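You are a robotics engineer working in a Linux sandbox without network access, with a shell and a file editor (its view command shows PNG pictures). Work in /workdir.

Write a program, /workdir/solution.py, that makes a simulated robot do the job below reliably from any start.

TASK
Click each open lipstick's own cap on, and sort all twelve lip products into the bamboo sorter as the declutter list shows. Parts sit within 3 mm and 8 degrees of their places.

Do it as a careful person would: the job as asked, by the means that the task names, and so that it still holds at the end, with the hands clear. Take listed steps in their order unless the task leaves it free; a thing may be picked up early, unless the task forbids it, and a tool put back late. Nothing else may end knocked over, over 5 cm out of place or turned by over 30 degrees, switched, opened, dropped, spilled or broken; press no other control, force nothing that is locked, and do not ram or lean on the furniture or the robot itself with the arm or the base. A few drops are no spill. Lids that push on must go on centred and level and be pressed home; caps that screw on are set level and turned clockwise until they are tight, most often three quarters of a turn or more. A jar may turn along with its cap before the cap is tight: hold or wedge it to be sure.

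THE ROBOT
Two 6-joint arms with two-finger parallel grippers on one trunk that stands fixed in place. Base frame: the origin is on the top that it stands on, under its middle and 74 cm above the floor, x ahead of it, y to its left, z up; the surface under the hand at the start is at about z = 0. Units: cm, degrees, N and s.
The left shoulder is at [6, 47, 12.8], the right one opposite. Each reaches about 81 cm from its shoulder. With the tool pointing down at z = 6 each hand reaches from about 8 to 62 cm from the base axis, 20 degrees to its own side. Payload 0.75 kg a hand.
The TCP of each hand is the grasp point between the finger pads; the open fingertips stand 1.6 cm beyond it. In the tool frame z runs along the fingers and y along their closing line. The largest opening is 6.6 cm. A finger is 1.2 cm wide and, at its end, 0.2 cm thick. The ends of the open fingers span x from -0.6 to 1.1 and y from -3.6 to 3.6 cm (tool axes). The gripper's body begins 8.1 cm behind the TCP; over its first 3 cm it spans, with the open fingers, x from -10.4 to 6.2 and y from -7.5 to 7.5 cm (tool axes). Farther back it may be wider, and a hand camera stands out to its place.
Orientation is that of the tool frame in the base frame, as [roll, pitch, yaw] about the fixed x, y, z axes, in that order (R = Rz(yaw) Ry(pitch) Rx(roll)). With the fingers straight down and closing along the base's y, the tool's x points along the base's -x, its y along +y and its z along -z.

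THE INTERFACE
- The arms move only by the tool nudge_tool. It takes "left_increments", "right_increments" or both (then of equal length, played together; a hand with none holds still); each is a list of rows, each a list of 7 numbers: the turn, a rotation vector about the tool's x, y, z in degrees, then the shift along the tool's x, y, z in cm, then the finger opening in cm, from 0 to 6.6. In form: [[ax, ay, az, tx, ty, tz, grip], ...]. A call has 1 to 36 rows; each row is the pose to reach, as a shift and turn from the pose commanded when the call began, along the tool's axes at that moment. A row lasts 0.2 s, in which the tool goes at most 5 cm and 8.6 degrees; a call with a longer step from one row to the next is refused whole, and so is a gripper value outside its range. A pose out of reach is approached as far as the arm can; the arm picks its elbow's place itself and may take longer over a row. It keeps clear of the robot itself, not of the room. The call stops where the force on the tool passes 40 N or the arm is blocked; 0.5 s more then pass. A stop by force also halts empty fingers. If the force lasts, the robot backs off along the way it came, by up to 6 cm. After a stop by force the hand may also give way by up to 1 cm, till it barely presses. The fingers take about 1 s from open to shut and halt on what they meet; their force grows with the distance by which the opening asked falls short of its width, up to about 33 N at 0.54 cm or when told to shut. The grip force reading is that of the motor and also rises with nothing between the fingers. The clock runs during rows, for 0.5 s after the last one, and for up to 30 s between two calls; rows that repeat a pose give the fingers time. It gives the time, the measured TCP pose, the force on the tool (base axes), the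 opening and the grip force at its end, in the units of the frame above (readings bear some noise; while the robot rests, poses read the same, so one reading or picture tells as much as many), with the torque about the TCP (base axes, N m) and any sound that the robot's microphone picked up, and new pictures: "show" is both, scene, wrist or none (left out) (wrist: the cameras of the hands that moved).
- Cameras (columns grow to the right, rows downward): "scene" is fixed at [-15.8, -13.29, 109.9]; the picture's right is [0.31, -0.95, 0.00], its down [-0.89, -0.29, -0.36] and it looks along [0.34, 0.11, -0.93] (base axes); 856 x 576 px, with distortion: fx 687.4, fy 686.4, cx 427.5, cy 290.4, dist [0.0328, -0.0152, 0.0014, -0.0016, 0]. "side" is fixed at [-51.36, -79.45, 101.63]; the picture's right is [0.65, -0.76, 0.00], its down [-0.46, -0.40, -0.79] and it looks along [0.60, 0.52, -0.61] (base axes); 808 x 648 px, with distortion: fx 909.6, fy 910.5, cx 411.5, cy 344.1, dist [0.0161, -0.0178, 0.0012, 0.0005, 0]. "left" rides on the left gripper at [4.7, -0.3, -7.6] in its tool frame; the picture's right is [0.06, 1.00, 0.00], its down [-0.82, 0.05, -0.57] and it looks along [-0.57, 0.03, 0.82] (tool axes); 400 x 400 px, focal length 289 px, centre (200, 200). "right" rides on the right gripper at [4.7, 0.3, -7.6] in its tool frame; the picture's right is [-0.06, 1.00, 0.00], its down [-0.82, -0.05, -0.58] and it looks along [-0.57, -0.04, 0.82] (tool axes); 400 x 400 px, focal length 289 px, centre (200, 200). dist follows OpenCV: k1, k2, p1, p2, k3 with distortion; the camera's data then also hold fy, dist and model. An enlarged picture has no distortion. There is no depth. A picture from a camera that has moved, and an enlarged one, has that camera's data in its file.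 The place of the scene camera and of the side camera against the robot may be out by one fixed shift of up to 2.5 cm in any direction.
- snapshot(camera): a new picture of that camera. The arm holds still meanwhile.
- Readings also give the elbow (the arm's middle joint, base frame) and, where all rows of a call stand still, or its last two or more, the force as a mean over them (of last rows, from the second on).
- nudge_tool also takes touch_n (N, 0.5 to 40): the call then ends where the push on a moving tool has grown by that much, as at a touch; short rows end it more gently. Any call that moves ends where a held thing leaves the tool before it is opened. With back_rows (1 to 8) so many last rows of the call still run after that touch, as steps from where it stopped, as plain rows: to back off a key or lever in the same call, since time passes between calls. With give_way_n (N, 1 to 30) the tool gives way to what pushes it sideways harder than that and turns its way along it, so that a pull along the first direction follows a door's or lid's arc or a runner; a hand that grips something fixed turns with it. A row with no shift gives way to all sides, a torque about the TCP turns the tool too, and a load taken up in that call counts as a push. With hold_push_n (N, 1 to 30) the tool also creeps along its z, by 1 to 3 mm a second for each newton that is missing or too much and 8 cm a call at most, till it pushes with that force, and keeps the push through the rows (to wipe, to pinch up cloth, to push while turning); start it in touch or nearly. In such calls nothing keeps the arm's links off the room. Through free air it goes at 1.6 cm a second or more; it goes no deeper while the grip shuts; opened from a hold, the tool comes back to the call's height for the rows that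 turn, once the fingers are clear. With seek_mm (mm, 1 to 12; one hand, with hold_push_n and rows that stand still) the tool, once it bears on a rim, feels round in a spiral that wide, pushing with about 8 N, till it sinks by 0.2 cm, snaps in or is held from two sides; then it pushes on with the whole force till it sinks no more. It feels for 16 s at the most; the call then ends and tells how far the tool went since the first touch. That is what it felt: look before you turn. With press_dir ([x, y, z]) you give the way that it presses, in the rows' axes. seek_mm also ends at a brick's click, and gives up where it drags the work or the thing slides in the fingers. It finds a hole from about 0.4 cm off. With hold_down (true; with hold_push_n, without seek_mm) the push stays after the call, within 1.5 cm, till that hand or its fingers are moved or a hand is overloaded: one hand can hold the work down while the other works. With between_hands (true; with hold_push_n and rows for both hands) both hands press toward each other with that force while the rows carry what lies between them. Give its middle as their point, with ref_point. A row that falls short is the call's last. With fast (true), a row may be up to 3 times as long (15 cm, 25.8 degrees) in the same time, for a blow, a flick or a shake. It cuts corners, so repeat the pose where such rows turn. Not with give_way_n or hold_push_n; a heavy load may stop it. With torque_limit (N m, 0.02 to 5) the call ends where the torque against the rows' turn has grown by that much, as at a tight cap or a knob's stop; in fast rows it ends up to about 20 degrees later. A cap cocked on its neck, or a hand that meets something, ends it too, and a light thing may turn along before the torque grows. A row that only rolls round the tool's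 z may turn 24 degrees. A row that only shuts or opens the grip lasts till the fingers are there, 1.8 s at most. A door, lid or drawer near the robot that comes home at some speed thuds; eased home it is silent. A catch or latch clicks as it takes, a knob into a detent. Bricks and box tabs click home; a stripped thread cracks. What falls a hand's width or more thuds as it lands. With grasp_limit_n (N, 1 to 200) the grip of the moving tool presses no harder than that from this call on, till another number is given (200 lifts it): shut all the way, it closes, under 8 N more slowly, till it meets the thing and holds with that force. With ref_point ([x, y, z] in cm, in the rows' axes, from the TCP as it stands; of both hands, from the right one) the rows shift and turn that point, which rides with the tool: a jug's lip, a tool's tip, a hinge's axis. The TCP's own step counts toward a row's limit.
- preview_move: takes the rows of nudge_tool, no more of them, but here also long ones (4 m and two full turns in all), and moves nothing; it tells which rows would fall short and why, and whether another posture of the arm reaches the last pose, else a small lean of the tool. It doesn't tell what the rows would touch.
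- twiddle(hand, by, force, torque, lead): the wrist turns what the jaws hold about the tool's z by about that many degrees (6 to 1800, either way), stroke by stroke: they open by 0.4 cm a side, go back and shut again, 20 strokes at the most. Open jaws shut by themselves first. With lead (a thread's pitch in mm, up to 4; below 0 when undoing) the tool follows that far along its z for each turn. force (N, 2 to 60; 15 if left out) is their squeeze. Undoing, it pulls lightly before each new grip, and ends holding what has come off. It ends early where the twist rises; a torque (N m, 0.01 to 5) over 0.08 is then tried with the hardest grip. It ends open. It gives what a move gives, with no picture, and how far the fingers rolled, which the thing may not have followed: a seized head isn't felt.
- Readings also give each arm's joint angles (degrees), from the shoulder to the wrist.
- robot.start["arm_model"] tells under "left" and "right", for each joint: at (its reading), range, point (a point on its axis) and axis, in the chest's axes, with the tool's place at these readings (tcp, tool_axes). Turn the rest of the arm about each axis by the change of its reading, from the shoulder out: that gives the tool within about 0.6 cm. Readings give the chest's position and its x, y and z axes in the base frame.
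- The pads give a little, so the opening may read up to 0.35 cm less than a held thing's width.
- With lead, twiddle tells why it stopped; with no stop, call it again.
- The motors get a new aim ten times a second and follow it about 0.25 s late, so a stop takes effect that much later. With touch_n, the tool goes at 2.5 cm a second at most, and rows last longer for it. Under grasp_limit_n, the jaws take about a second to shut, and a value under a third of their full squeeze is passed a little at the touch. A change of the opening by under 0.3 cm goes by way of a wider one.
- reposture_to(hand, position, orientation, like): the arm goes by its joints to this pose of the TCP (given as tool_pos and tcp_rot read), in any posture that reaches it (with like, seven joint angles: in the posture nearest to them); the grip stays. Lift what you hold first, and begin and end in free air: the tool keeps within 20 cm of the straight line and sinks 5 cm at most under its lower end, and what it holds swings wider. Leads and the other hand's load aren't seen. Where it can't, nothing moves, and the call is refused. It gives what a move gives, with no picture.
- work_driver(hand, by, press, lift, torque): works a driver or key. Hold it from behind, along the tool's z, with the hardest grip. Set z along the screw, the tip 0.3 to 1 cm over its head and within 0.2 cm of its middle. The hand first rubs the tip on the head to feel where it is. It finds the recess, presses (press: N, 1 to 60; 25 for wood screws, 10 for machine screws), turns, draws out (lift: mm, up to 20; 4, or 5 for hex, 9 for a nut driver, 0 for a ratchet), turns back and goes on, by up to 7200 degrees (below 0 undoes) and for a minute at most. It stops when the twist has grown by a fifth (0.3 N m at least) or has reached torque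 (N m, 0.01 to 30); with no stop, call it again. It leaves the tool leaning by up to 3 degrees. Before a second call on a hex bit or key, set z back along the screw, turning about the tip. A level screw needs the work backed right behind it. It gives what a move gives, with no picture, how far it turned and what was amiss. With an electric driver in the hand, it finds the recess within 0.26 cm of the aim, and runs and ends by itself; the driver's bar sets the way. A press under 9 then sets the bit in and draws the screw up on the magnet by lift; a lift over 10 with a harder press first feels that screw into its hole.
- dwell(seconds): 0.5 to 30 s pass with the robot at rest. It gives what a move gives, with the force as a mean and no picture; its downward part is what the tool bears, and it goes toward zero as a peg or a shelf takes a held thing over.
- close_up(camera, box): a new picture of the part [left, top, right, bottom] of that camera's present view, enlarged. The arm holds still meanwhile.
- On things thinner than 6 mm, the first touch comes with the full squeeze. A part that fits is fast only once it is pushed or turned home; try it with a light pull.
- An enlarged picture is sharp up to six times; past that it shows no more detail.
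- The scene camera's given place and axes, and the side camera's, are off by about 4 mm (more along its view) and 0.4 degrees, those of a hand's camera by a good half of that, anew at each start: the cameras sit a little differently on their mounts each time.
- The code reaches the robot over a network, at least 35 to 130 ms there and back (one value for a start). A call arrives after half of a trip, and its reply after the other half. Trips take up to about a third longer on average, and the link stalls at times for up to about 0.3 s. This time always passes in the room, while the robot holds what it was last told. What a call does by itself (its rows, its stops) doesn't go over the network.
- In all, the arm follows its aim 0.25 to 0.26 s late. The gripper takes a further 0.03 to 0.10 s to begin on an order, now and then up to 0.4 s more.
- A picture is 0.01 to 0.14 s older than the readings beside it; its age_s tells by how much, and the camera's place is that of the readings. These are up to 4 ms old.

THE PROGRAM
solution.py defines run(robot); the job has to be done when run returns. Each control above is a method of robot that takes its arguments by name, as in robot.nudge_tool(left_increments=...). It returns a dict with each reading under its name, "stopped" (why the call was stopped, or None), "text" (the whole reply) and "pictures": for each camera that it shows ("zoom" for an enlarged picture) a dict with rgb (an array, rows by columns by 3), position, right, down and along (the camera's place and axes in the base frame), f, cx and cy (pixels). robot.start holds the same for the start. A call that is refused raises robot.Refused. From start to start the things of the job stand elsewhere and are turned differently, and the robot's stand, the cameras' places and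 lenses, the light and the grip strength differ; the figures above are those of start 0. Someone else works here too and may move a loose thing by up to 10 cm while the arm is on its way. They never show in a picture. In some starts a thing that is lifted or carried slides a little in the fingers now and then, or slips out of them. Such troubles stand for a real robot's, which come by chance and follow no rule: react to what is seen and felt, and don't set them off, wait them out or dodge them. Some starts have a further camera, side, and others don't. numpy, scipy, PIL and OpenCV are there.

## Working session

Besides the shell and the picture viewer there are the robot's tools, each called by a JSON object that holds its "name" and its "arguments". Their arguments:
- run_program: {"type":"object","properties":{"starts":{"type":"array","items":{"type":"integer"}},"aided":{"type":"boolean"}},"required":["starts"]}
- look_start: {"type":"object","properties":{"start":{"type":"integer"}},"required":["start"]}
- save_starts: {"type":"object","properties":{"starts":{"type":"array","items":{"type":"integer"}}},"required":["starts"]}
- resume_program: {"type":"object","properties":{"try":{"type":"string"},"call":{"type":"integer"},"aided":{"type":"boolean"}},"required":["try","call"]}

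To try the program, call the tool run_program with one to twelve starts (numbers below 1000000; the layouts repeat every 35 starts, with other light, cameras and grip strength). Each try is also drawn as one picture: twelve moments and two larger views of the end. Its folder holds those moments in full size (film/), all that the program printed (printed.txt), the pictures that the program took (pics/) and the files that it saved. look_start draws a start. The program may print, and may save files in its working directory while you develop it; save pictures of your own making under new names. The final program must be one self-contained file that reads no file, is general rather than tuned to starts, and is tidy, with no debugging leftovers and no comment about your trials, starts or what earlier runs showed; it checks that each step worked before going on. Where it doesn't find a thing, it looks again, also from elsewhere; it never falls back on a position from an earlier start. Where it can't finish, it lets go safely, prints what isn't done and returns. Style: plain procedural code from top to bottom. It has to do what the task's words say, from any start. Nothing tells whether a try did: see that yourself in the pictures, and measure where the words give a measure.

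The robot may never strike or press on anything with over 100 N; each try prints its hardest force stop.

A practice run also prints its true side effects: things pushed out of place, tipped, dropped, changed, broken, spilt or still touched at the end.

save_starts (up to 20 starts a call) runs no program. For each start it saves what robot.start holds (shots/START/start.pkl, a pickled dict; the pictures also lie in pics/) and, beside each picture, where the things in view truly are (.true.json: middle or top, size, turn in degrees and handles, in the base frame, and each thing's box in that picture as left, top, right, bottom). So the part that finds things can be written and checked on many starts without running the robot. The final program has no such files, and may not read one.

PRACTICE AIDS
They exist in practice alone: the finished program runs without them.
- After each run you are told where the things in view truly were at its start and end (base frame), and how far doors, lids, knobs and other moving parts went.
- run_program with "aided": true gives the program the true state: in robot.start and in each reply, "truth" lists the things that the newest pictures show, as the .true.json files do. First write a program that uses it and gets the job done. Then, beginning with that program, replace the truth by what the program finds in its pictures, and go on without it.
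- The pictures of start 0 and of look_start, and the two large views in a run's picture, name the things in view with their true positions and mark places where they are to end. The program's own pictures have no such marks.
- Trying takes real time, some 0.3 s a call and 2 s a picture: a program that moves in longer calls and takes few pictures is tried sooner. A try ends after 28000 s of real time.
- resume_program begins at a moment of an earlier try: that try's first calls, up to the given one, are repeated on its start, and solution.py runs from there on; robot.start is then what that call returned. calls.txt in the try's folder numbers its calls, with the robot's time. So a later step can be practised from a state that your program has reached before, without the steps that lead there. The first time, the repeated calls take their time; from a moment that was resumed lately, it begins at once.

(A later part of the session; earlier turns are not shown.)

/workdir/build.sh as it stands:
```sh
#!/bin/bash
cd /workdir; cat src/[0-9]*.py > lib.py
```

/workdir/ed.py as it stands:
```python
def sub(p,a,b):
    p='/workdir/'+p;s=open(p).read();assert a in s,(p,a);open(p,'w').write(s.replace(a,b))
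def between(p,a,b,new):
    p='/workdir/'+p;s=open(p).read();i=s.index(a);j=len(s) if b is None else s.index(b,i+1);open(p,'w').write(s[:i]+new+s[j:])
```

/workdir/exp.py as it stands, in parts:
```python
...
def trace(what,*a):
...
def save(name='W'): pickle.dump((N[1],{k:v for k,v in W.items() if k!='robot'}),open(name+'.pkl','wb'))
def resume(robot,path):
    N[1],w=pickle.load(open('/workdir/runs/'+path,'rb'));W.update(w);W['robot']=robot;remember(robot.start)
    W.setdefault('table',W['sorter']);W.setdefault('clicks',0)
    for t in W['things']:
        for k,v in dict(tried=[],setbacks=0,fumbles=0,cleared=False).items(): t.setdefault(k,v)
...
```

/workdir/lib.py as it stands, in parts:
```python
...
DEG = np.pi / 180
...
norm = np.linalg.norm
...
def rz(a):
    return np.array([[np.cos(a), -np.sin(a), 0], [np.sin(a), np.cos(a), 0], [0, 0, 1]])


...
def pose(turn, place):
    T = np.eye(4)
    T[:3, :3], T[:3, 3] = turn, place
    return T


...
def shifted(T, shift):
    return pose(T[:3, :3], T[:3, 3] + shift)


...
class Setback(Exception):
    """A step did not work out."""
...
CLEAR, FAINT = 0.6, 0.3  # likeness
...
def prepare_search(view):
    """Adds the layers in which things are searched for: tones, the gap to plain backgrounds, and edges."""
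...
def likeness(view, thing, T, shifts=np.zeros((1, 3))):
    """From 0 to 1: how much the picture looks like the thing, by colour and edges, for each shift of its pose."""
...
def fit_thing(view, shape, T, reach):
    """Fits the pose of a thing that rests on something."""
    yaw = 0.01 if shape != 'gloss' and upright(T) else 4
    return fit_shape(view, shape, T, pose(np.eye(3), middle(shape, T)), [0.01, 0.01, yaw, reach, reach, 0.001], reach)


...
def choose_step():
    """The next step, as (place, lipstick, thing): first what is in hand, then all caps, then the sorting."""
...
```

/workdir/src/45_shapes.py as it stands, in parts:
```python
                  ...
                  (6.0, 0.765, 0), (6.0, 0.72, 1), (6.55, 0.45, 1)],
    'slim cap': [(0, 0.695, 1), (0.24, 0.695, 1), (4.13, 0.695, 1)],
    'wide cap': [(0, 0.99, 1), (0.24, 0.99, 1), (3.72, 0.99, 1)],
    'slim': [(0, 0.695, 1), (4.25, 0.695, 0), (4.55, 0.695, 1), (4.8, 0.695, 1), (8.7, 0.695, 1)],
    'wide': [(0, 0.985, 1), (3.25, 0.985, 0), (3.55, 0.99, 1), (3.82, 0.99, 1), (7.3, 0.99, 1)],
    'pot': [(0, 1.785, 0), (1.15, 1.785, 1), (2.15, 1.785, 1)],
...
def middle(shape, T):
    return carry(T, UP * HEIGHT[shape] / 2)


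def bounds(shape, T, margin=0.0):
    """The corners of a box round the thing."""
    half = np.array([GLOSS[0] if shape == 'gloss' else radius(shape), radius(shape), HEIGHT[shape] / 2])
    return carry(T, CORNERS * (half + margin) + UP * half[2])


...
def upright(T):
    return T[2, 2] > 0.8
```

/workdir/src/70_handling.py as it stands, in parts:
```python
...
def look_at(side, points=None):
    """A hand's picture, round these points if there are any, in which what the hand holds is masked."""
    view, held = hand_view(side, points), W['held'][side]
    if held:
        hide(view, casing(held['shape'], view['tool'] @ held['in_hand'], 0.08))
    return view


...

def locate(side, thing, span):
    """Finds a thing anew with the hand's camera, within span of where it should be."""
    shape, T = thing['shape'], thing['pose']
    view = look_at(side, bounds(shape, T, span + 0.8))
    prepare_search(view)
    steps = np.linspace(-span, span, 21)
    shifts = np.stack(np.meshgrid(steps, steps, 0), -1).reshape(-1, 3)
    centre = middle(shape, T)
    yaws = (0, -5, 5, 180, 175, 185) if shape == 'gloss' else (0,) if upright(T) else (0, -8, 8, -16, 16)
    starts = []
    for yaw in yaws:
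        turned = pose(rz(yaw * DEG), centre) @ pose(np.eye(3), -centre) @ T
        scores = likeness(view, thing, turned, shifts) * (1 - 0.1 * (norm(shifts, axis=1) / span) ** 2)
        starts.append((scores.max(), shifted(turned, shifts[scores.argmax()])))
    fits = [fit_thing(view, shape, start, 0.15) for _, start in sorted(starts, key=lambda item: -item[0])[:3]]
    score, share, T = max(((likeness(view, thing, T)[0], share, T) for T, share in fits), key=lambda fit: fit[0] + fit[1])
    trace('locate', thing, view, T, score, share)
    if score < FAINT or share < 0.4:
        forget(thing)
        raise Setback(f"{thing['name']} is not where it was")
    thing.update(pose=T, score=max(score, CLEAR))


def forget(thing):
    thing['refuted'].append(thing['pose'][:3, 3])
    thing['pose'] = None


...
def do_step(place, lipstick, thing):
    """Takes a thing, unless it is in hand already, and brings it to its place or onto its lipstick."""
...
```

View /workdir/v/a.png

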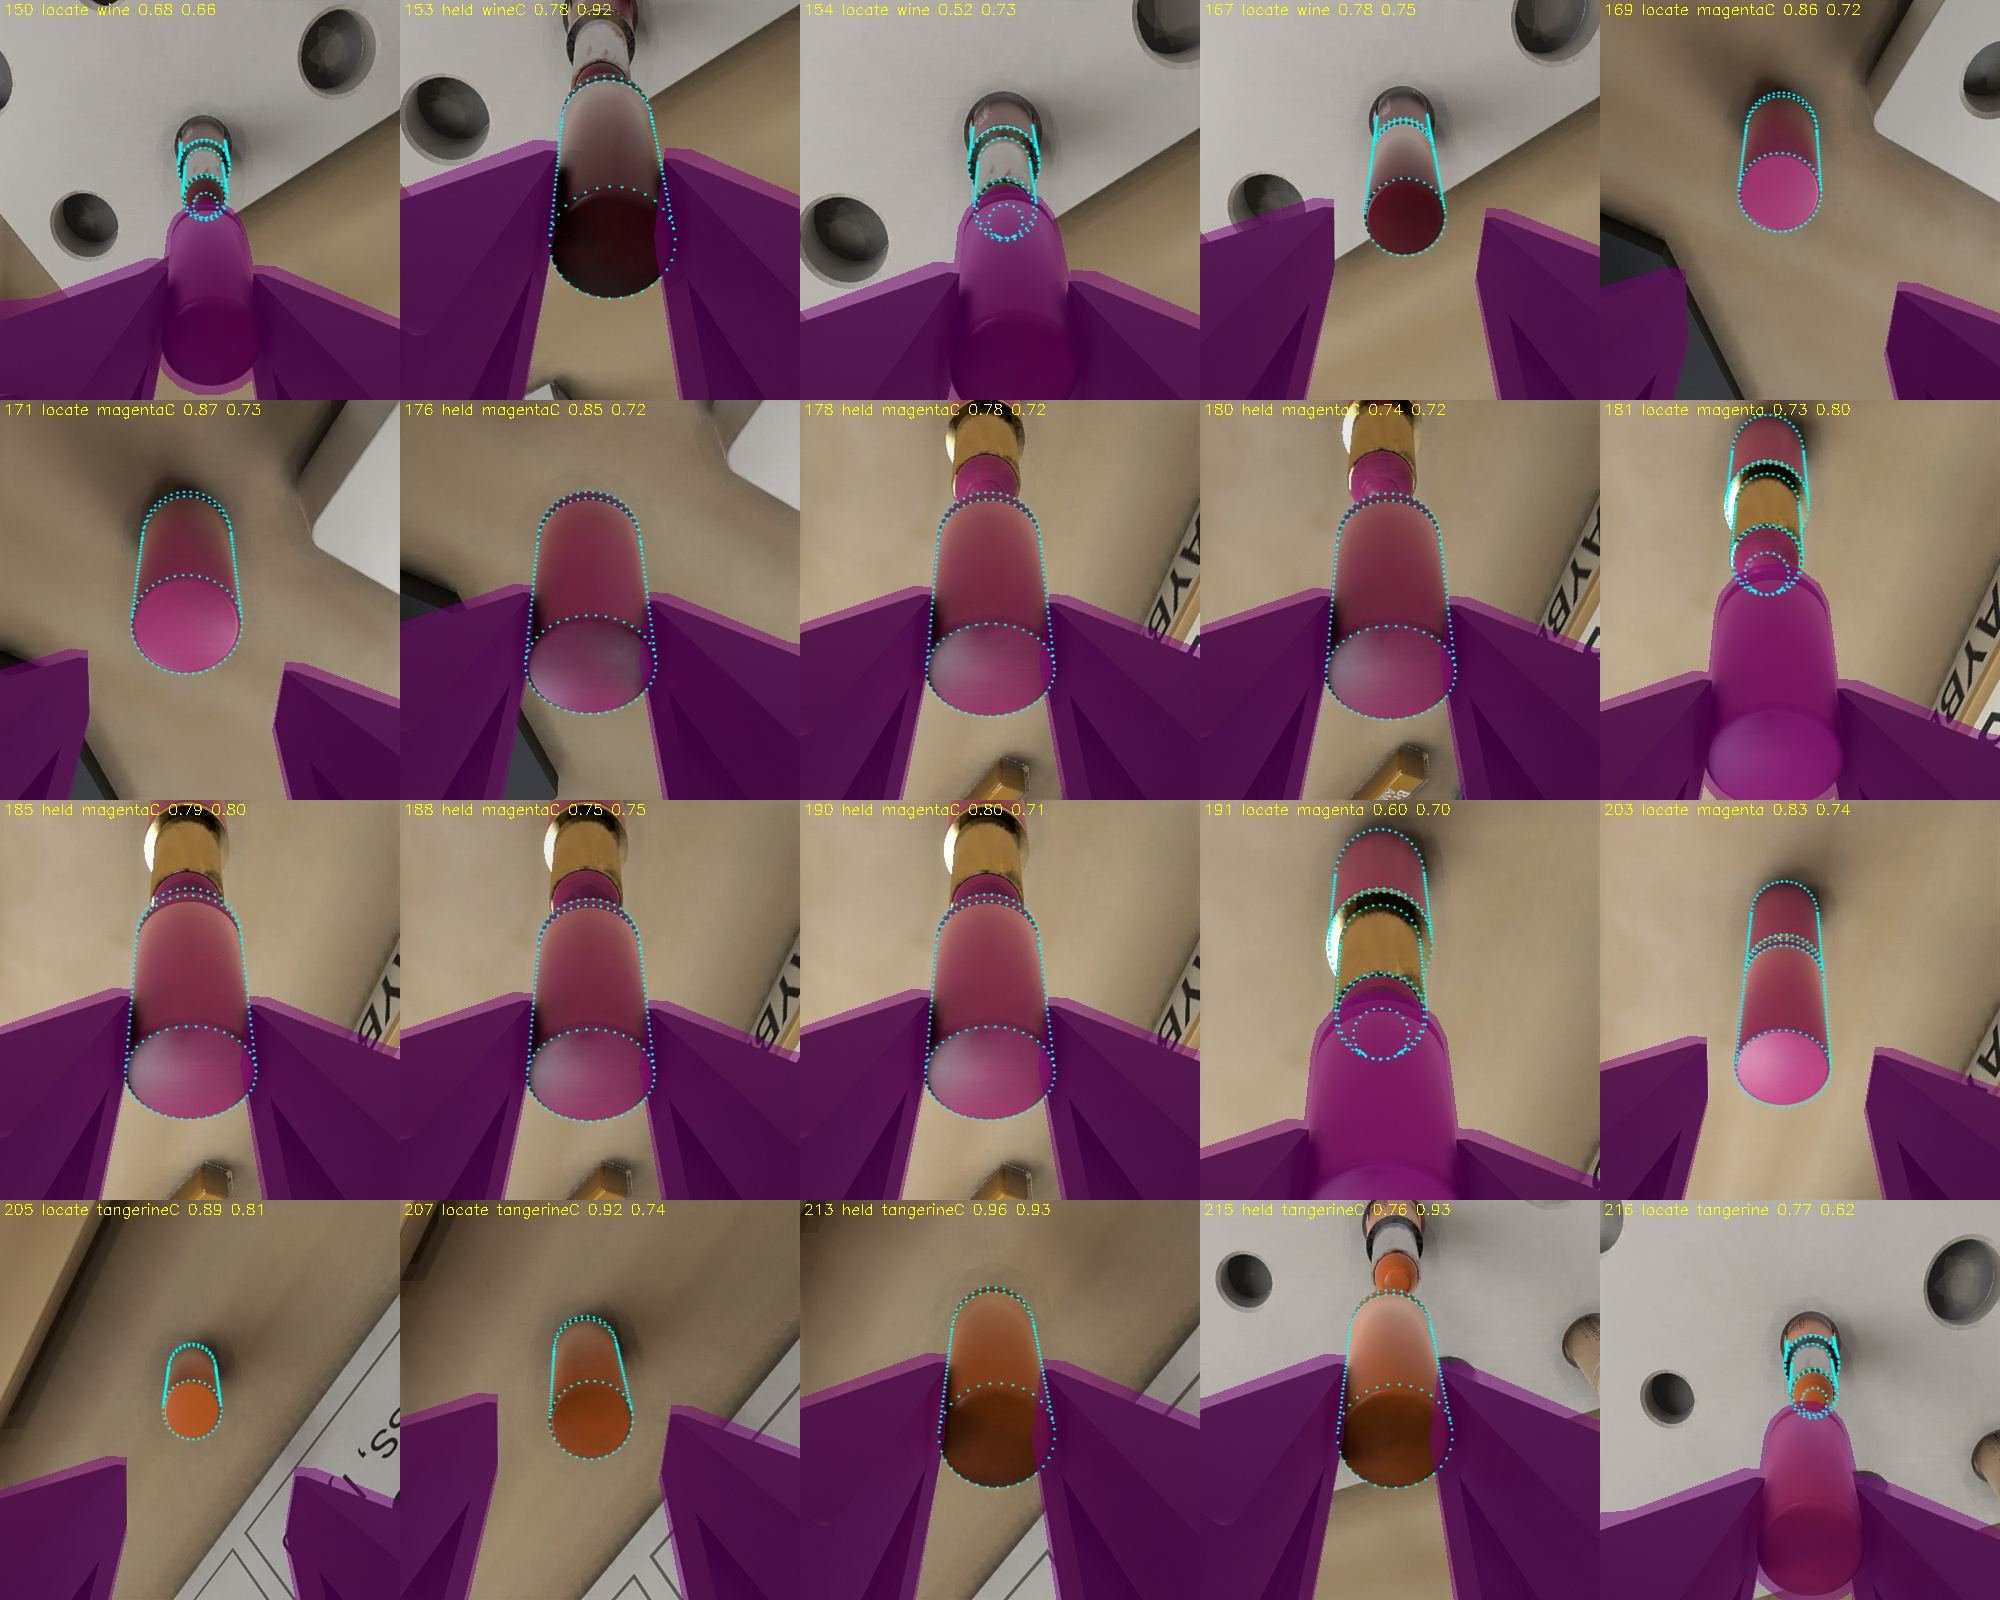

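```bash
cd /workdir; python3 - <<'E'
from ed import *
p='src/45_shapes.py'
sub(p,"(0.24, 0.695, 1), ","");sub(p,"(0.24, 0.99, 1), ","");sub(p,"(4.8, 0.695, 1), ","");sub(p,"(3.82, 0.99, 1), ","")
p='src/70_handling.py'
between(p,"def locate(","def forget(",'''def locate(side, thing, span):
    """Finds a thing anew with the hand's camera, within span of where it should be.

    With a wide span its colour must prove it; with a narrow one, just after it was seen or held, its outline will do.
    """
    shape, T = thing['shape'], thing['pose']
    view = look_at(side, bounds(shape, T, span + 0.8))
    prepare_search(view)
    steps = np.linspace(-span, span, 21 if span > 1 else 9)
    shifts = np.stack(np.meshgrid(steps, steps, 0), -1).reshape(-1, 3)
    centre = middle(shape, T)
    yaws = (0, -5, 5, 180, 175, 185) if shape == 'gloss' else (0,) if upright(T) else (0, -8, 8, -16, 16)
    starts = []
    for yaw in yaws:
        turned = pose(rz(yaw * DEG), centre) @ pose(np.eye(3), -centre) @ T
        scores = likeness(view, thing, turned, shifts) * (1 - 0.1 * (norm(shifts, axis=1) / span) ** 2)
        starts.append((scores.max(), shifted(turned, shifts[scores.argmax()])))
    fits = [fit_thing(view, shape, start, 0.15) for start in [T] + [start for _, start in sorted(starts, key=lambda item: -item[0])[:3]]]
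    score, share, T = max(((likeness(view, thing, T)[0], share, T) for T, share in fits), key=lambda fit: fit[0] + fit[1])
    trace('locate', thing, view, T, score, share)
    if not (score > FAINT and share > 0.4 or span < 1 and share > 0.52):
        forget(thing)
        raise Setback(f"{thing['name']} is not where it was")
    thing['pose'] = T


''')
E
./build.sh; cat > solution.py <<'E'
import sys; sys.path.insert(0,'/workdir')
from exp import *
def run(robot):
    resume(robot,'024_start0/s203.pkl')
    for i in range(14):
        save(f's{N[1]}');do_step(*choose_step())
    save(f's{N[1]}')
E
```

```text
(no output)
```

{"name": "resume_program", "arguments": {"try": "024_start0", "call": 203}}

```text
start 0: the program crashed; ended at 456 s after 85 calls; force stops 0; side effects: square ruby is still touched; picture: runs/025_start0/film.png
truly, at the start (base frame, cm): slim wine lipstick middle [35.6, 28.4, 4.8], turned -90.0 degrees; slim sand lipstick middle [35.6, 37.6, 4.8], turned -90.0 degrees; slim tangerine lipstick middle [30.4, 33.0, 4.8], turned -90.0 degrees; toffee lipstick middle [17.7, 10.8, 3.4], turned 48.0 degrees; magenta lipstick middle [13.7, 2.3, 3.4], turned -98.0 degrees; grape lipstick middle [52.8, 23.8, 3.4], turned -66.0 degrees; lemon balm pot middle [47.5, -47.5, 1.2], turned -102.0 degrees; blueberry balm pot middle [36.7, -41.9, 1.6], turned -96.0 degrees; lime balm pot middle [18.4, -27.7, 1.2], turned 84.0 degrees; square aqua gloss middle [32.2, -28.2, 1.3], turned 148.0 degrees; square ruby gloss middle [43.3, -34.8, 0.9], turned -92.0 degrees; square amber gloss middle [16.5, -18.1, 0.9], turned -110.0 degrees; slim wine lipstick cap middle [31.2, 41.8, 2.1], turned -115.0 degrees; slim sand lipstick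 cap middle [20.9, 25.2, 2.1], turned -24.0 degrees; slim tangerine lipstick cap middle [41.6, 9.5, 2.1], turned -146.0 degrees; toffee lipstick cap middle [14.8, 19.7, 1.9], turned -140.0 degrees
truly, at the end (base frame, cm): slim wine lipstick middle [35.6, 28.4, 4.8], turned -90.0 degrees; slim sand lipstick middle [35.6, 37.6, 4.8], turned -90.0 degrees; slim tangerine lipstick middle [30.4, 32.9, 4.8], turned -90.0 degrees; toffee lipstick middle [17.7, 10.8, 3.4], turned 47.0 degrees; magenta lipstick middle [13.8, 2.2, 3.4], turned -98.0 degrees; grape lipstick middle [52.8, 23.9, 3.4], turned -67.0 degrees; lemon balm pot middle [47.5, -47.5, 1.2], turned -102.0 degrees; blueberry balm pot middle [36.7, -41.9, 1.6], turned -96.0 degrees; lime balm pot middle [18.4, -27.7, 1.2], turned 84.0 degrees; square aqua gloss middle [25.5, 11.1, 3.2], turned -90.0 degrees; square ruby gloss middle [43.0, -34.9, 3.3], turned -92.0 degrees; square amber gloss middle [16.5, -18.1, 0.9], turned -110.0 degrees; slim wine lipstick cap middle [35.6, 28.4, 7.4], turned -140.0 degrees; slim sand lipstick cap middle [35.6, 37.6, 7.4], turned -37.0 degrees; slim tangerine lipstick cap middle [30.4, 32.9, 7.4], turned -110.0 degrees; toffee lipstick cap middle [17.7, 10.8, 5.4], turned -141.0 degrees
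Traceback (most recent call last):
  File "solution.py", line 6, in run
    save(f's{N[1]}');do_step(*choose_step())
                     ~~~~~~~^^^^^^^^^^^^^^^^
  File "/workdir/lib.py", line 1720, in do_step
    set_down(side, place)
    ~~~~~~~~^^^^^^^^^^^^^
  File "/workdir/lib.py", line 1655, in set_down
    carry_over(side, goal, depth + 2.2)
    ~~~~~~~~~~^^^^^^^^^^^^^^^^^^^^^^^^^
  File "/workdir/lib.py", line 1575, in carry_over
    raise Setback(f"{thing['name']} cannot be brought to its place as it is held")
lib.Setback: the MAYBE gloss cannot be brought to its place as it is held
```

```bash
cd /workdir; tail -n +12 runs/025_start0/log.txt | grep -v 'held\|lined\|width' | cut -c1-130 | tail -90
```

```text
[222|213] locate tangerine 0.27 0.70 [30.43 33.04  0.7 ] moved [-0.01 -0.01  0.  ]
[223|215] push [-0.08 -0.12 -3.77] 0.00
[224|216] push [-0.03 -0.16 -3.31] 0.00
[225|219] push [-0.08 -0.13 -2.83] 0.00
[226|221] push [ 0.03 -0.11 -2.27] 0.00
[227|223] push [-0.02 -0.1  -1.82] 0.00
[228|224] push [-0.04 -0.03 -1.29] 0.00
[229|226] push [-0.08 -0.04 -0.81] 0.00
[230|228] push [ 0.01 -0.   -0.32] 0.00
[231|230] push [-0.05  0.   -0.02] 0.00
[232|232] !! nudge_tool None snap
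[232|232] push [-0.03  0.02  0.08] 0.11
[235|239] locate tangerine 0.76 0.71 [30.43 32.98  0.7 ] moved [-0.02 -0.05  0.  ]
[235|239] == plan aqua 3.24 right tilt 22.00 heading -31.40 [ 32.11 -28.15   3.14] -> [25.53 11.    2.2 ]
[238|254] locate aqua 0.87 0.75 [ 32.11 -28.46   0.4 ] moved [-0.05 -0.28  0.  ]
[240|258] locate aqua 0.88 0.66 [ 32.16 -28.47   0.4 ] moved [ 0.05 -0.01  0.  ]
[243|263] grip [-0.09  0.07 -0.13] [ 0.55 -0.23  0.46]
[248|286] askew [-2.4   0.04  0.03]
[250|291] askew [ 2.06 -0.02 -0.01]
[252|296] askew [ 0.02 -0.49 -0.08]
[253|297] hollow [-0.04  0.11  0.08  0.29  0.07  0.09] 0.73 262
[261|318] push [-0.05 -0.09 -0.95] 0.00
[262|320] push [-0.13 -0.22 -0.71] 0.18
[263|322] push [-0.16 -0.32 -0.66] 0.56
[266|327] hollow [-0.04  0.11  0.08  0.28  0.07  0.09] 0.75 265
[271|340] push [-0.05 -0.17 -1.09] 0.19
[272|342] push [-0.11 -0.01 -0.48] 0.00
[273|344] push [-0.14 -0.05 -0.18] 0.12
[274|345] push [-0.15 -0.08 -0.18] 0.33
[275|348] push [-0.17 -0.11 -0.16] 0.53
[278|353] locate aqua 0.84 0.56 [25.82 11.24  2.29] moved [ 0.    0.17 -0.  ]
[278|353] == plan ruby 0.36 right tilt 0.00 heading 88.29 [ 43.32 -34.42   2.5 ] -> [25.53 -1.8   2.2 ]
[280|360] locate ruby 0.87 0.66 [ 43.06 -34.92  -0.  ] moved [-0.25 -0.14 -0.  ]
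[282|364] locate ruby 0.83 0.71 [ 43.08 -34.96   0.  ] moved [ 0.03 -0.05  0.  ]
[285|369] grip [-0.06 -0.03 -0.08] [-0.49  0.12  0.54]
```

```bash
cd /workdir && ls && wc -l src/*.py && cat solution.py
```

```text
__pycache__
allt.pkl
an1.py
an2.py
base.py
build.sh
dev.py
dm.py
ed.py
exp.py
fit1.py
fix.pkl
lay0.pkl
lay1.pkl
lib.py
m1.py
m2.py
m3.py
m4.py
mklay.py
mont.py
mos.pkl
offl.py
pics
plot.py
prep.py
prep2.py
runs
shots
solution.py
src
start0
t2.py
t3.py
t5.py
t_find.py
t_find2.py
t_find3.py
t_fix.py
t_fix2.py
t_plan.py
tab.py
v
v1.py
  136 src/10_geometry.py
  146 src/20_motion.py
  152 src/30_vision.py
  116 src/40_fixtures.py
  123 src/45_shapes.py
  145 src/50_calibration.py
  227 src/55_finding.py
  390 src/60_planning.py
  290 src/70_handling.py
  179 src/80_job.py
 1904 total
import sys; sys.path.insert(0,'/workdir')
from exp import *
def run(robot):
    resume(robot,'024_start0/s203.pkl')
    for i in range(14):
        save(f's{N[1]}');do_step(*choose_step())
    save(f's{N[1]}')
```

```bash
cd /workdir && cat src/10_geometry.py src/20_motion.py src/30_vision.py
```

```text
import functools
import itertools

import cv2
import numpy as np
from scipy.optimize import least_squares
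from scipy.spatial.transform import Rotation

# ---------------------------------------------------------------------------
# Geometry and kinematics
# ---------------------------------------------------------------------------

DEG = np.pi / 180
UP = np.array([0.0, 0.0, 1.0])
CORNERS = np.array(list(itertools.product((-1, 1), repeat=3)))
SIDES = ('left', 'right')
SHOULDER = {'left': np.array([6.0, 47.0, 12.8]), 'right': np.array([6.0, -47.0, 12.8])}
UPPER_ARM, UPPER_ARM_BEND, FOREARM, HAND = np.hypot(6, 30), np.arctan2(6, 30), 30.0, 20.0
FLANGE = np.array([[0, 0, 1], [0, 1, 0], [-1, 0, 0.0]])
OPEN = 6.6
inv = np.linalg.inv
norm = np.linalg.norm

W = {}  # all that is known of the robot and the table during a run


def rx(a):
    return np.array([[1, 0, 0], [0, np.cos(a), -np.sin(a)], [0, np.sin(a), np.cos(a)]])


def ry(a):
    return np.array([[np.cos(a), 0, np.sin(a)], [0, 1, 0], [-np.sin(a), 0, np.cos(a)]])


def rz(a):
    return np.array([[np.cos(a), -np.sin(a), 0], [np.sin(a), np.cos(a), 0], [0, 0, 1]])


def unit(v):
    return v / (norm(v, axis=-1, keepdims=True) + 1e-12)


def wrap(degrees):
    return (degrees + 180) % 360 - 180


def azimuth(v):
    return np.arctan2(v[1], v[0]) / DEG


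def pose(turn, place):
    T = np.eye(4)
    T[:3, :3], T[:3, 3] = turn, place
    return T


def flat(x, y, yaw, z=0.0):
    return pose(rz(yaw * DEG), [x, y, z])


def twist(x):
    """Pose from a rotation vector in degrees and a shift."""
    return pose(cv2.Rodrigues(np.asarray(x[:3], float) * DEG)[0], x[3:6])


def untwist(T):
    return np.r_[Rotation.from_matrix(T[:3, :3]).as_rotvec(degrees=True), T[:3, 3]]


def shifted(T, shift):
    return pose(T[:3, :3], T[:3, 3] + shift)


def carry(T, points):
    return np.asarray(points) @ T[:3, :3].T + T[:3, 3]


def tool_pose(place, heading, tilt):
    """Fingers down, leaning by tilt toward the heading; the hand camera looks that way too."""
    return pose(rz(heading * DEG) @ ry(-tilt * DEG) @ np.diag([-1.0, 1, -1]), place)


def arm_points(side, q):
    """Elbow, wrist and the forearm's axes."""
    upper = rz(q[0]) @ ry(q[1])
    elbow = SHOULDER[side] + upper @ [6, 0, 30]
    fore = upper @ ry(q[2] - np.pi / 2)
    return elbow, elbow + FOREARM * fore[:, 0], fore


def forward(side, q):
    _, wrist, fore = arm_points(side, q)
    turn = fore @ rx(q[3]) @ ry(q[4]) @ rx(q[5])
    return pose(turn @ FLANGE, wrist + HAND * turn[:, 0])


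def inverse(side, T):
    """Joint angles, elbow up and wrist unflipped; a stretched arm if T is too far away."""
    turn = T[:3, :3] @ FLANGE.T
    wrist = T[:3, 3] - HAND * turn[:, 0] - SHOULDER[side]
    waist, radius, span = np.arctan2(wrist[1], wrist[0]), np.hypot(*wrist[:2]), norm(wrist)
    cosine = (span ** 2 + UPPER_ARM ** 2 - FOREARM ** 2) / (2 * span * UPPER_ARM)
    upper = np.arctan2(wrist[2], radius) + np.arccos(min(cosine, 1))
    fore = np.arctan2(wrist[2] - UPPER_ARM * np.sin(upper), radius - UPPER_ARM * np.cos(upper))
    shoulder = np.pi / 2 - upper - UPPER_ARM_BEND
    M = (rz(waist) @ ry(-fore)).T @ turn
    return np.array([waist, shoulder, np.pi / 2 - shoulder - fore, np.arctan2(M[1, 0], -M[2, 0]),
                     np.arccos(np.clip(M[0, 0], -1, 1)), np.arctan2(M[0, 1], M[0, 2])])


def gravity_load(q):
    """The weight's moment about each joint, in units of about its largest value."""
    elbow = (ry(q[1]) @ [6, 0, 30])[0]
    fore = ry(q[1] + q[2] - np.pi / 2)
    rolled = fore @ rx(q[3])
    hand = (rolled @ ry(q[4]))[:, 0]
    moment = np.array([-hand[1], hand[0], 0])
    outer = 1.35 * FOREARM * fore[0, 0] + 8 * hand[0]
    return np.array([0, (2.1 * elbow + outer) / 70, outer / 40, moment @ fore[:, 0], moment @ rolled[:, 1], 0])


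def joint_error(q, calibration):
    """True joint angles less the ones read: zero offsets and bending under weight."""
    return (calibration[:6] + calibration[6:12] * gravity_load(q)) * DEG


def true_pose(side, read, calibration=None):
    q = inverse(side, read)
    calibration = W['calibration'][side] if calibration is None else calibration
    return shifted(forward(side, q + joint_error(q, calibration)) @ inv(forward(side, q)) @ read, calibration[18:])


def joints_for(side, T):
    """The joint readings at which the tool truly is at T."""
    q = inverse(side, shifted(T, -W['calibration'][side][18:]))
    return q - joint_error(q, W['calibration'][side])


# ---------------------------------------------------------------------------
# Moving
# ---------------------------------------------------------------------------

class Setback(Exception):
    """A step did not work out."""


def call(name, **arguments):
    """Calls the robot and keeps the readings of its reply."""
    reply = remember(getattr(W['robot'], name)(**arguments))
    W['clicks'] += any(sound in str(reply.get('heard')) for sound in ('snap', 'click'))
    return reply


def remember(reply):
    for side in SIDES:
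        if side + '_tool_pos' in reply:
            turn = Rotation.from_euler('xyz', reply[side + '_tcp_rot'], degrees=True).as_matrix()
            W['read'][side] = pose(turn, reply[side + '_tool_pos'])
            W['width'][side] = reply[side + '_gripper_width']
    return reply


def tool(side):
    return true_pose(side, W['read'][side])


def joints(side):
    return inverse(side, W['read'][side])


def sag(q):
    """How far the joints hang below their command."""
    return (gravity_load(q) * [0, 0.72, 0, 0.5, 0.5, 0] + [0, 0, 0.05, 0, 0, 0]) * DEG


def friction(q):
    """How far the joints trail behind their command."""
    return np.array([0.17, 0.1 + 0.6 * abs(gravity_load(q)[1]), 0.45, 0.2, 0.3, 0.3]) * DEG


def play(side, aims, step=4.5, hold=1, **options):
    """Commands the tool through these poses, as the arm reads them, and returns the last reply."""
    path, last = [], W['aim'][side]
    for aim in aims:
        change = untwist(inv(last) @ aim)
        count = int(np.ceil(max(norm(change[:3]) / 7.5, norm(change[3:]) / step, 1e-6)))
        path += [last @ twist(change * (i + 1) / count) for i in range(count)]
        last = aim
    path += [last] * hold
    for first in range(0, len(path), 36):
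        part = path[first:first + 36]
        rows = [[*untwist(inv(W['aim'][side]) @ T).tolist(), W['opening'][side]] for T in part]
        reply = call('nudge_tool', **{side + '_increments': rows}, **options)
        W['aim'][side] = part[-1]
        behind = untwist(inv(W['read'][side]) @ part[-1])
        if reply['stopped']:
            W['aim'].update(W['read'])
            raise Setback(reply['stopped'])
        if norm(behind[:3]) > 7 or norm(behind[3:]) > 4.5:
            anchor(side)
            raise Setback(f'the {side} arm did not follow')
    return reply


def anchor(side):
    """Makes the commanded pose known, by ordering the arm to stay where it is."""
    q = joints(side)
    aim = forward(side, q - sag(q))
    angles = Rotation.from_matrix(aim[:3, :3]).as_euler('xyz', degrees=True)
    try:
        call('reposture_to', hand=side, position=aim[:3, 3].tolist(), orientation=angles.tolist())
    except W['robot'].Refused:
        aim = W['read'][side]
    W['aim'][side] = aim


def set_opening(side, opening, **options):
    W['opening'][side] = float(np.clip(opening, 0, OPEN))
    return play(side, [W['aim'][side]], **options)


def straight(start, end, step=1.5):
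    """Poses along a straight line, without the first."""
    change = untwist(inv(start) @ end)
    count = int(np.ceil(max(norm(change[:3]) / 5, norm(change[3:]) / step, 1e-6)))
    return [start @ twist(change * (i + 1) / count) for i in range(count)]


def joint_path(side, stations):
    """Joint readings, one to a row, that lead the tool from where it is through these true poses."""
    path = [joints(side)]
    for T in stations:
        start, change = path[-1], joints_for(side, T) - path[-1]
        count = int(np.ceil(max((np.abs(change) / DEG / [3, 3, 4, 6, 6, 6.5]).max(), 1e-6)))
        path += [start + change * (i + 1) / count for i in range(count)]


def swing(side, stations):
    """Goes through true tool poses, with the command leading by the joints' sag and friction."""
    path = joint_path(side, stations)
    lead = inverse(side, W['aim'][side]) - path[0]
    direction, aims = np.clip((lead + sag(path[0])) / friction(path[0]), -1, 1), []
    for last, q in zip(path, path[1:]):
        direction = np.clip(direction + (q - last) / (0.08 * DEG), -1, 1)
        aims.append(forward(side, q - sag(q) + friction(q) * direction))
    return play(side, aims)


def lift(side, height):
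    swing(side, [within_reach(side, T) for T in straight(tool(side), shifted(tool(side), height * UP), 0.8)])


def offset_from(side, point, goal):
    """From a point that rides on the tool to its goal."""
    return goal - carry(tool(side), point)


def sink(side, point, goal, depth):
    """One step down, which also leans back toward the goal if the point has drifted."""
    aside = offset_from(side, point, goal) * [1, 1, 0]
    shift = unit(aside) * np.clip(0.7 * (norm(aside) - 0.08), 0, 0.15) - depth * UP
    return play(side, [shifted(W['aim'][side], shift)], step=0.6, hold=0)


def close_in(side, point, goal, tolerance):
    """Brings a point that rides on the tool to the goal. Tells whether it got within about the tolerance.

    The joints stick when they reverse. So every try backs off and comes in from above along the same
    line, without turning the tool, which leaves them all ready to go on straight down.
    """
    q = joints(side)
    downward = np.where(inverse(side, shifted(W['read'][side], -UP)) >= q, 1, -1)
    downward[0] = 1
    run_up = arm_points(side, q - downward * (2 * friction(q) + 0.35 * DEG))[1] - arm_points(side, q)[1]
    for attempt in range(7):
        offset = offset_from(side, point, goal)
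        if attempt and norm(offset[:2]) < tolerance * (1 + 0.15 * (attempt - 1)) and abs(offset[2]) < 0.25:
            return True
        aim = shifted(W['aim'][side], offset * (1 if norm(offset) > 0.2 else 0.7))
        play(side, [shifted(aim, share * run_up) for share in (1, 0.9, 0.45, 0.17, 0.05, 0)], hold=0)
    return norm(offset_from(side, point, goal)[:2]) < 0.25


# ---------------------------------------------------------------------------
# Pictures and the fitting of outlines to them
# ---------------------------------------------------------------------------

def given_pose(picture):
    axes = np.c_[picture['right'], picture['down'], picture['along']]
    return pose(Rotation.from_matrix(axes).as_matrix(), picture['position'])


def make_view(rgb, camera_pose, f, cx, cy):
    """A pinhole picture. 'log' is its logarithm, in which shade is only an offset."""
    return {'rgb': rgb, 'log': np.log(rgb.astype(np.float32) + 6), 'pose': camera_pose, 'f': f,
            'centre': np.array([cx - 0.5, cy - 0.5]), 'hidden': np.zeros(rgb.shape[:2], bool),
            'scale': f * max(-camera_pose[2, 2], 0.3) / camera_pose[2, 3]}  # about so many pixels per cm on the table


def project(view, points):
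    local = (points - view['pose'][:3, 3]) @ view['pose'][:3, :3]
    return view['f'] * local[..., :2] / np.maximum(local[..., 2:], 0.1) + view['centre']


def sight_line(view, pixel):
    xy = (np.asarray(pixel) - view['centre']) / view['f']
    return np.concatenate([xy, np.ones_like(xy[..., :1])], -1) @ view['pose'][:3, :3].T


def at_height(view, pixel, z):
    line = sight_line(view, pixel)
    return view['pose'][:3, 3] + line * (z - view['pose'][2, 3]) / line[..., 2:]


def pixels_per_cm(view, point):
    return view['f'] / max((point - view['pose'][:3, 3]) @ view['pose'][:3, 2], 1.0)


def sample(image, pixels):
    """Bilinear lookup, zero outside of the image; the last axis holds the channels."""
    count = pixels.size // 2
    padded = np.zeros((count // 1024 + 1, 1024, 2), np.float32)
    padded.reshape(-1, 2)[:count] = pixels.reshape(-1, 2)
    values = cv2.remap(image, padded, None, cv2.INTER_LINEAR)
    values = values.reshape(padded.size // 2, -1)
    return values[:count].reshape(*pixels.shape[:-1], values.shape[1])


def in_sight(view, pixels):
    height, width = view['hidden'].shape
    column = np.clip(pixels[..., 0], 0, width - 1).astype(int)
    row = np.clip(pixels[..., 1], 0, height - 1).astype(int)
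    return ((pixels > 2) & (pixels < [width - 3, height - 3])).all(-1) & ~view['hidden'][row, column]


def paint(image, pixels, value):
    cv2.fillConvexPoly(image, cv2.convexHull(np.clip(pixels, -9000, 9000).astype(np.int32)), value)


def gradients(view):
    if 'gradients' not in view:
        smooth = cv2.GaussianBlur(view['log'], (0, 0), 0.9)
        view['gradients'] = [cv2.Sobel(smooth, cv2.CV_32F, dx, 1 - dx, scale=1 / 8) for dx in (1, 0)]
    return view['gradients']


def edge_field(view, blur):
    """Edge directions as doubled angles, with a strength that saturates, spread over blur pixels."""
    gx, gy = gradients(view)
    field = np.dstack([(gx * gx - gy * gy).sum(2), (2 * gx * gy).sum(2)])
    field /= norm(field, axis=2, keepdims=True) + 0.035 ** 2
    field[view['hidden']] = 0
    return cv2.GaussianBlur(field, (0, 0), blur) * max(1.0, 0.7 * blur)


def drawn(view, outline):
    """Pixels and unit normals of an outline, given as rows of a point and its tangent."""
    pixels = project(view, outline[..., :3])
    along = unit(project(view, outline[..., :3] + 0.01 * outline[..., 3:6]) - pixels)
    return pixels, np.stack([along[..., 1], -along[..., 0]], -1)


def edge_support(field, pixels, normals):
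    seen = sample(field, pixels)
    nx, ny = normals[..., 0], normals[..., 1]
    return seen[..., 0] * (nx * nx - ny * ny) + seen[..., 1] * 2 * nx * ny


def slide_onto_edges(view, outline, span):
    """The shift across the line of sight, of up to span, that brings the outline onto the most edges."""
    scale = pixels_per_cm(view, outline[:, :3].mean(0))
    blur = max(1.5, span * scale / 16)
    steps = np.arange(-16, 17) * span / 16
    shifts = np.stack(np.meshgrid(steps, steps), -1).reshape(-1, 2)
    pixels, normals = drawn(view, outline[::1 + len(outline) // 250])
    support = edge_support(edge_field(view, blur), pixels + scale * shifts[:, None], normals).mean(1)
    return view['pose'][:3, :2] @ shifts[(support * (1 - 0.15 * (norm(shifts, axis=1) / span) ** 2)).argmax()]


def fit_edges(view, draw, spread, reaches):
    """Moves the outline draw(x) onto the nearest edges, from x = 0 with a prior of that spread.

    Returns x, the share of the visible outline that lies on an edge, the number of visible
    points and the information matrix of x.
    """
    gx, gy = gradients(view)
    x, prior = np.zeros(len(spread)), np.diag(1 / np.asarray(spread, float) ** 2)
    for reach in reaches:
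        pixels, normals = draw(x)
        seen = in_sight(view, pixels)
        if seen.sum() < 8:
            return x, 0.0, 0, prior
        pixels, normals = pixels[seen], normals[seen]
        slope = np.stack([((draw(x + 1e-3 * step)[0][seen] - pixels) * normals).sum(1) * 1e3
                          for step in np.eye(len(x))], 1)
        steps = np.linspace(-reach, reach, 33)
        probes = pixels[:, None] + steps[:, None] * normals[:, None]
        dx, dy, nx, ny = sample(gx, probes), sample(gy, probes), normals[:, None, :1], normals[:, None, 1:]
        across = norm(dx * nx + dy * ny, axis=2) - 0.7 * norm(dx * ny - dy * nx, axis=2)
        across *= in_sight(view, probes)
        peaks = np.zeros_like(across)
        peaks[:, 1:-1] = across[:, 1:-1] * (across[:, 1:-1] >= np.maximum(across[:, :-2], across[:, 2:]))
        best = (np.sqrt(np.maximum(peaks, 0)) * np.exp(-(steps / reach) ** 2)).argmax(1)
        offset, strength = steps[best], np.clip(peaks[np.arange(len(best)), best] / 0.04, 0, 1)
        change = np.zeros(len(x))
        for scale in (1.0, 0.5, 0.3, 0.25, 0.25):
            weight = strength / (1 + ((offset - slope @ change) / (scale * reach)) ** 2)
            information = slope.T @ (weight[:, None] * slope) + prior
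            change = np.linalg.solve(information, slope.T @ (weight * offset) - prior @ x)
        x = x + change
    on_edge = (np.abs(offset - slope @ change) < 0.5 * reaches[-1]) & (strength > 0.3)
    return x, on_edge.mean(), len(offset), information


def circle(centre, radius, count):
    angle = np.linspace(0, 2 * np.pi, count, endpoint=False)
    c, s, zero = np.cos(angle), np.sin(angle), np.zeros(count)
    return np.c_[centre + radius * np.c_[c, s, zero], -s, c, zero]


def segment(a, b, step):
    a, b = np.asarray(a, float), np.asarray(b, float)
    count = max(2, int(norm(b - a) / step))
    return np.c_[a + np.outer((np.arange(count) + 0.5) / count, b - a), np.tile(unit(b - a), (count, 1))]


def rectangle(centre, half_x, half_y, step):
    corners = np.asarray(centre) + np.array([[1, -1, 0], [1, 1, 0], [-1, 1, 0], [-1, -1, 0]]) * [half_x, half_y, 0]
    return np.vstack([segment(corners[i - 1], corners[i], step) for i in range(4)])


def placed(T, outline):
    return np.c_[carry(T, outline[:, :3]), outline[:, 3:6] @ T[:3, :3].T]
```

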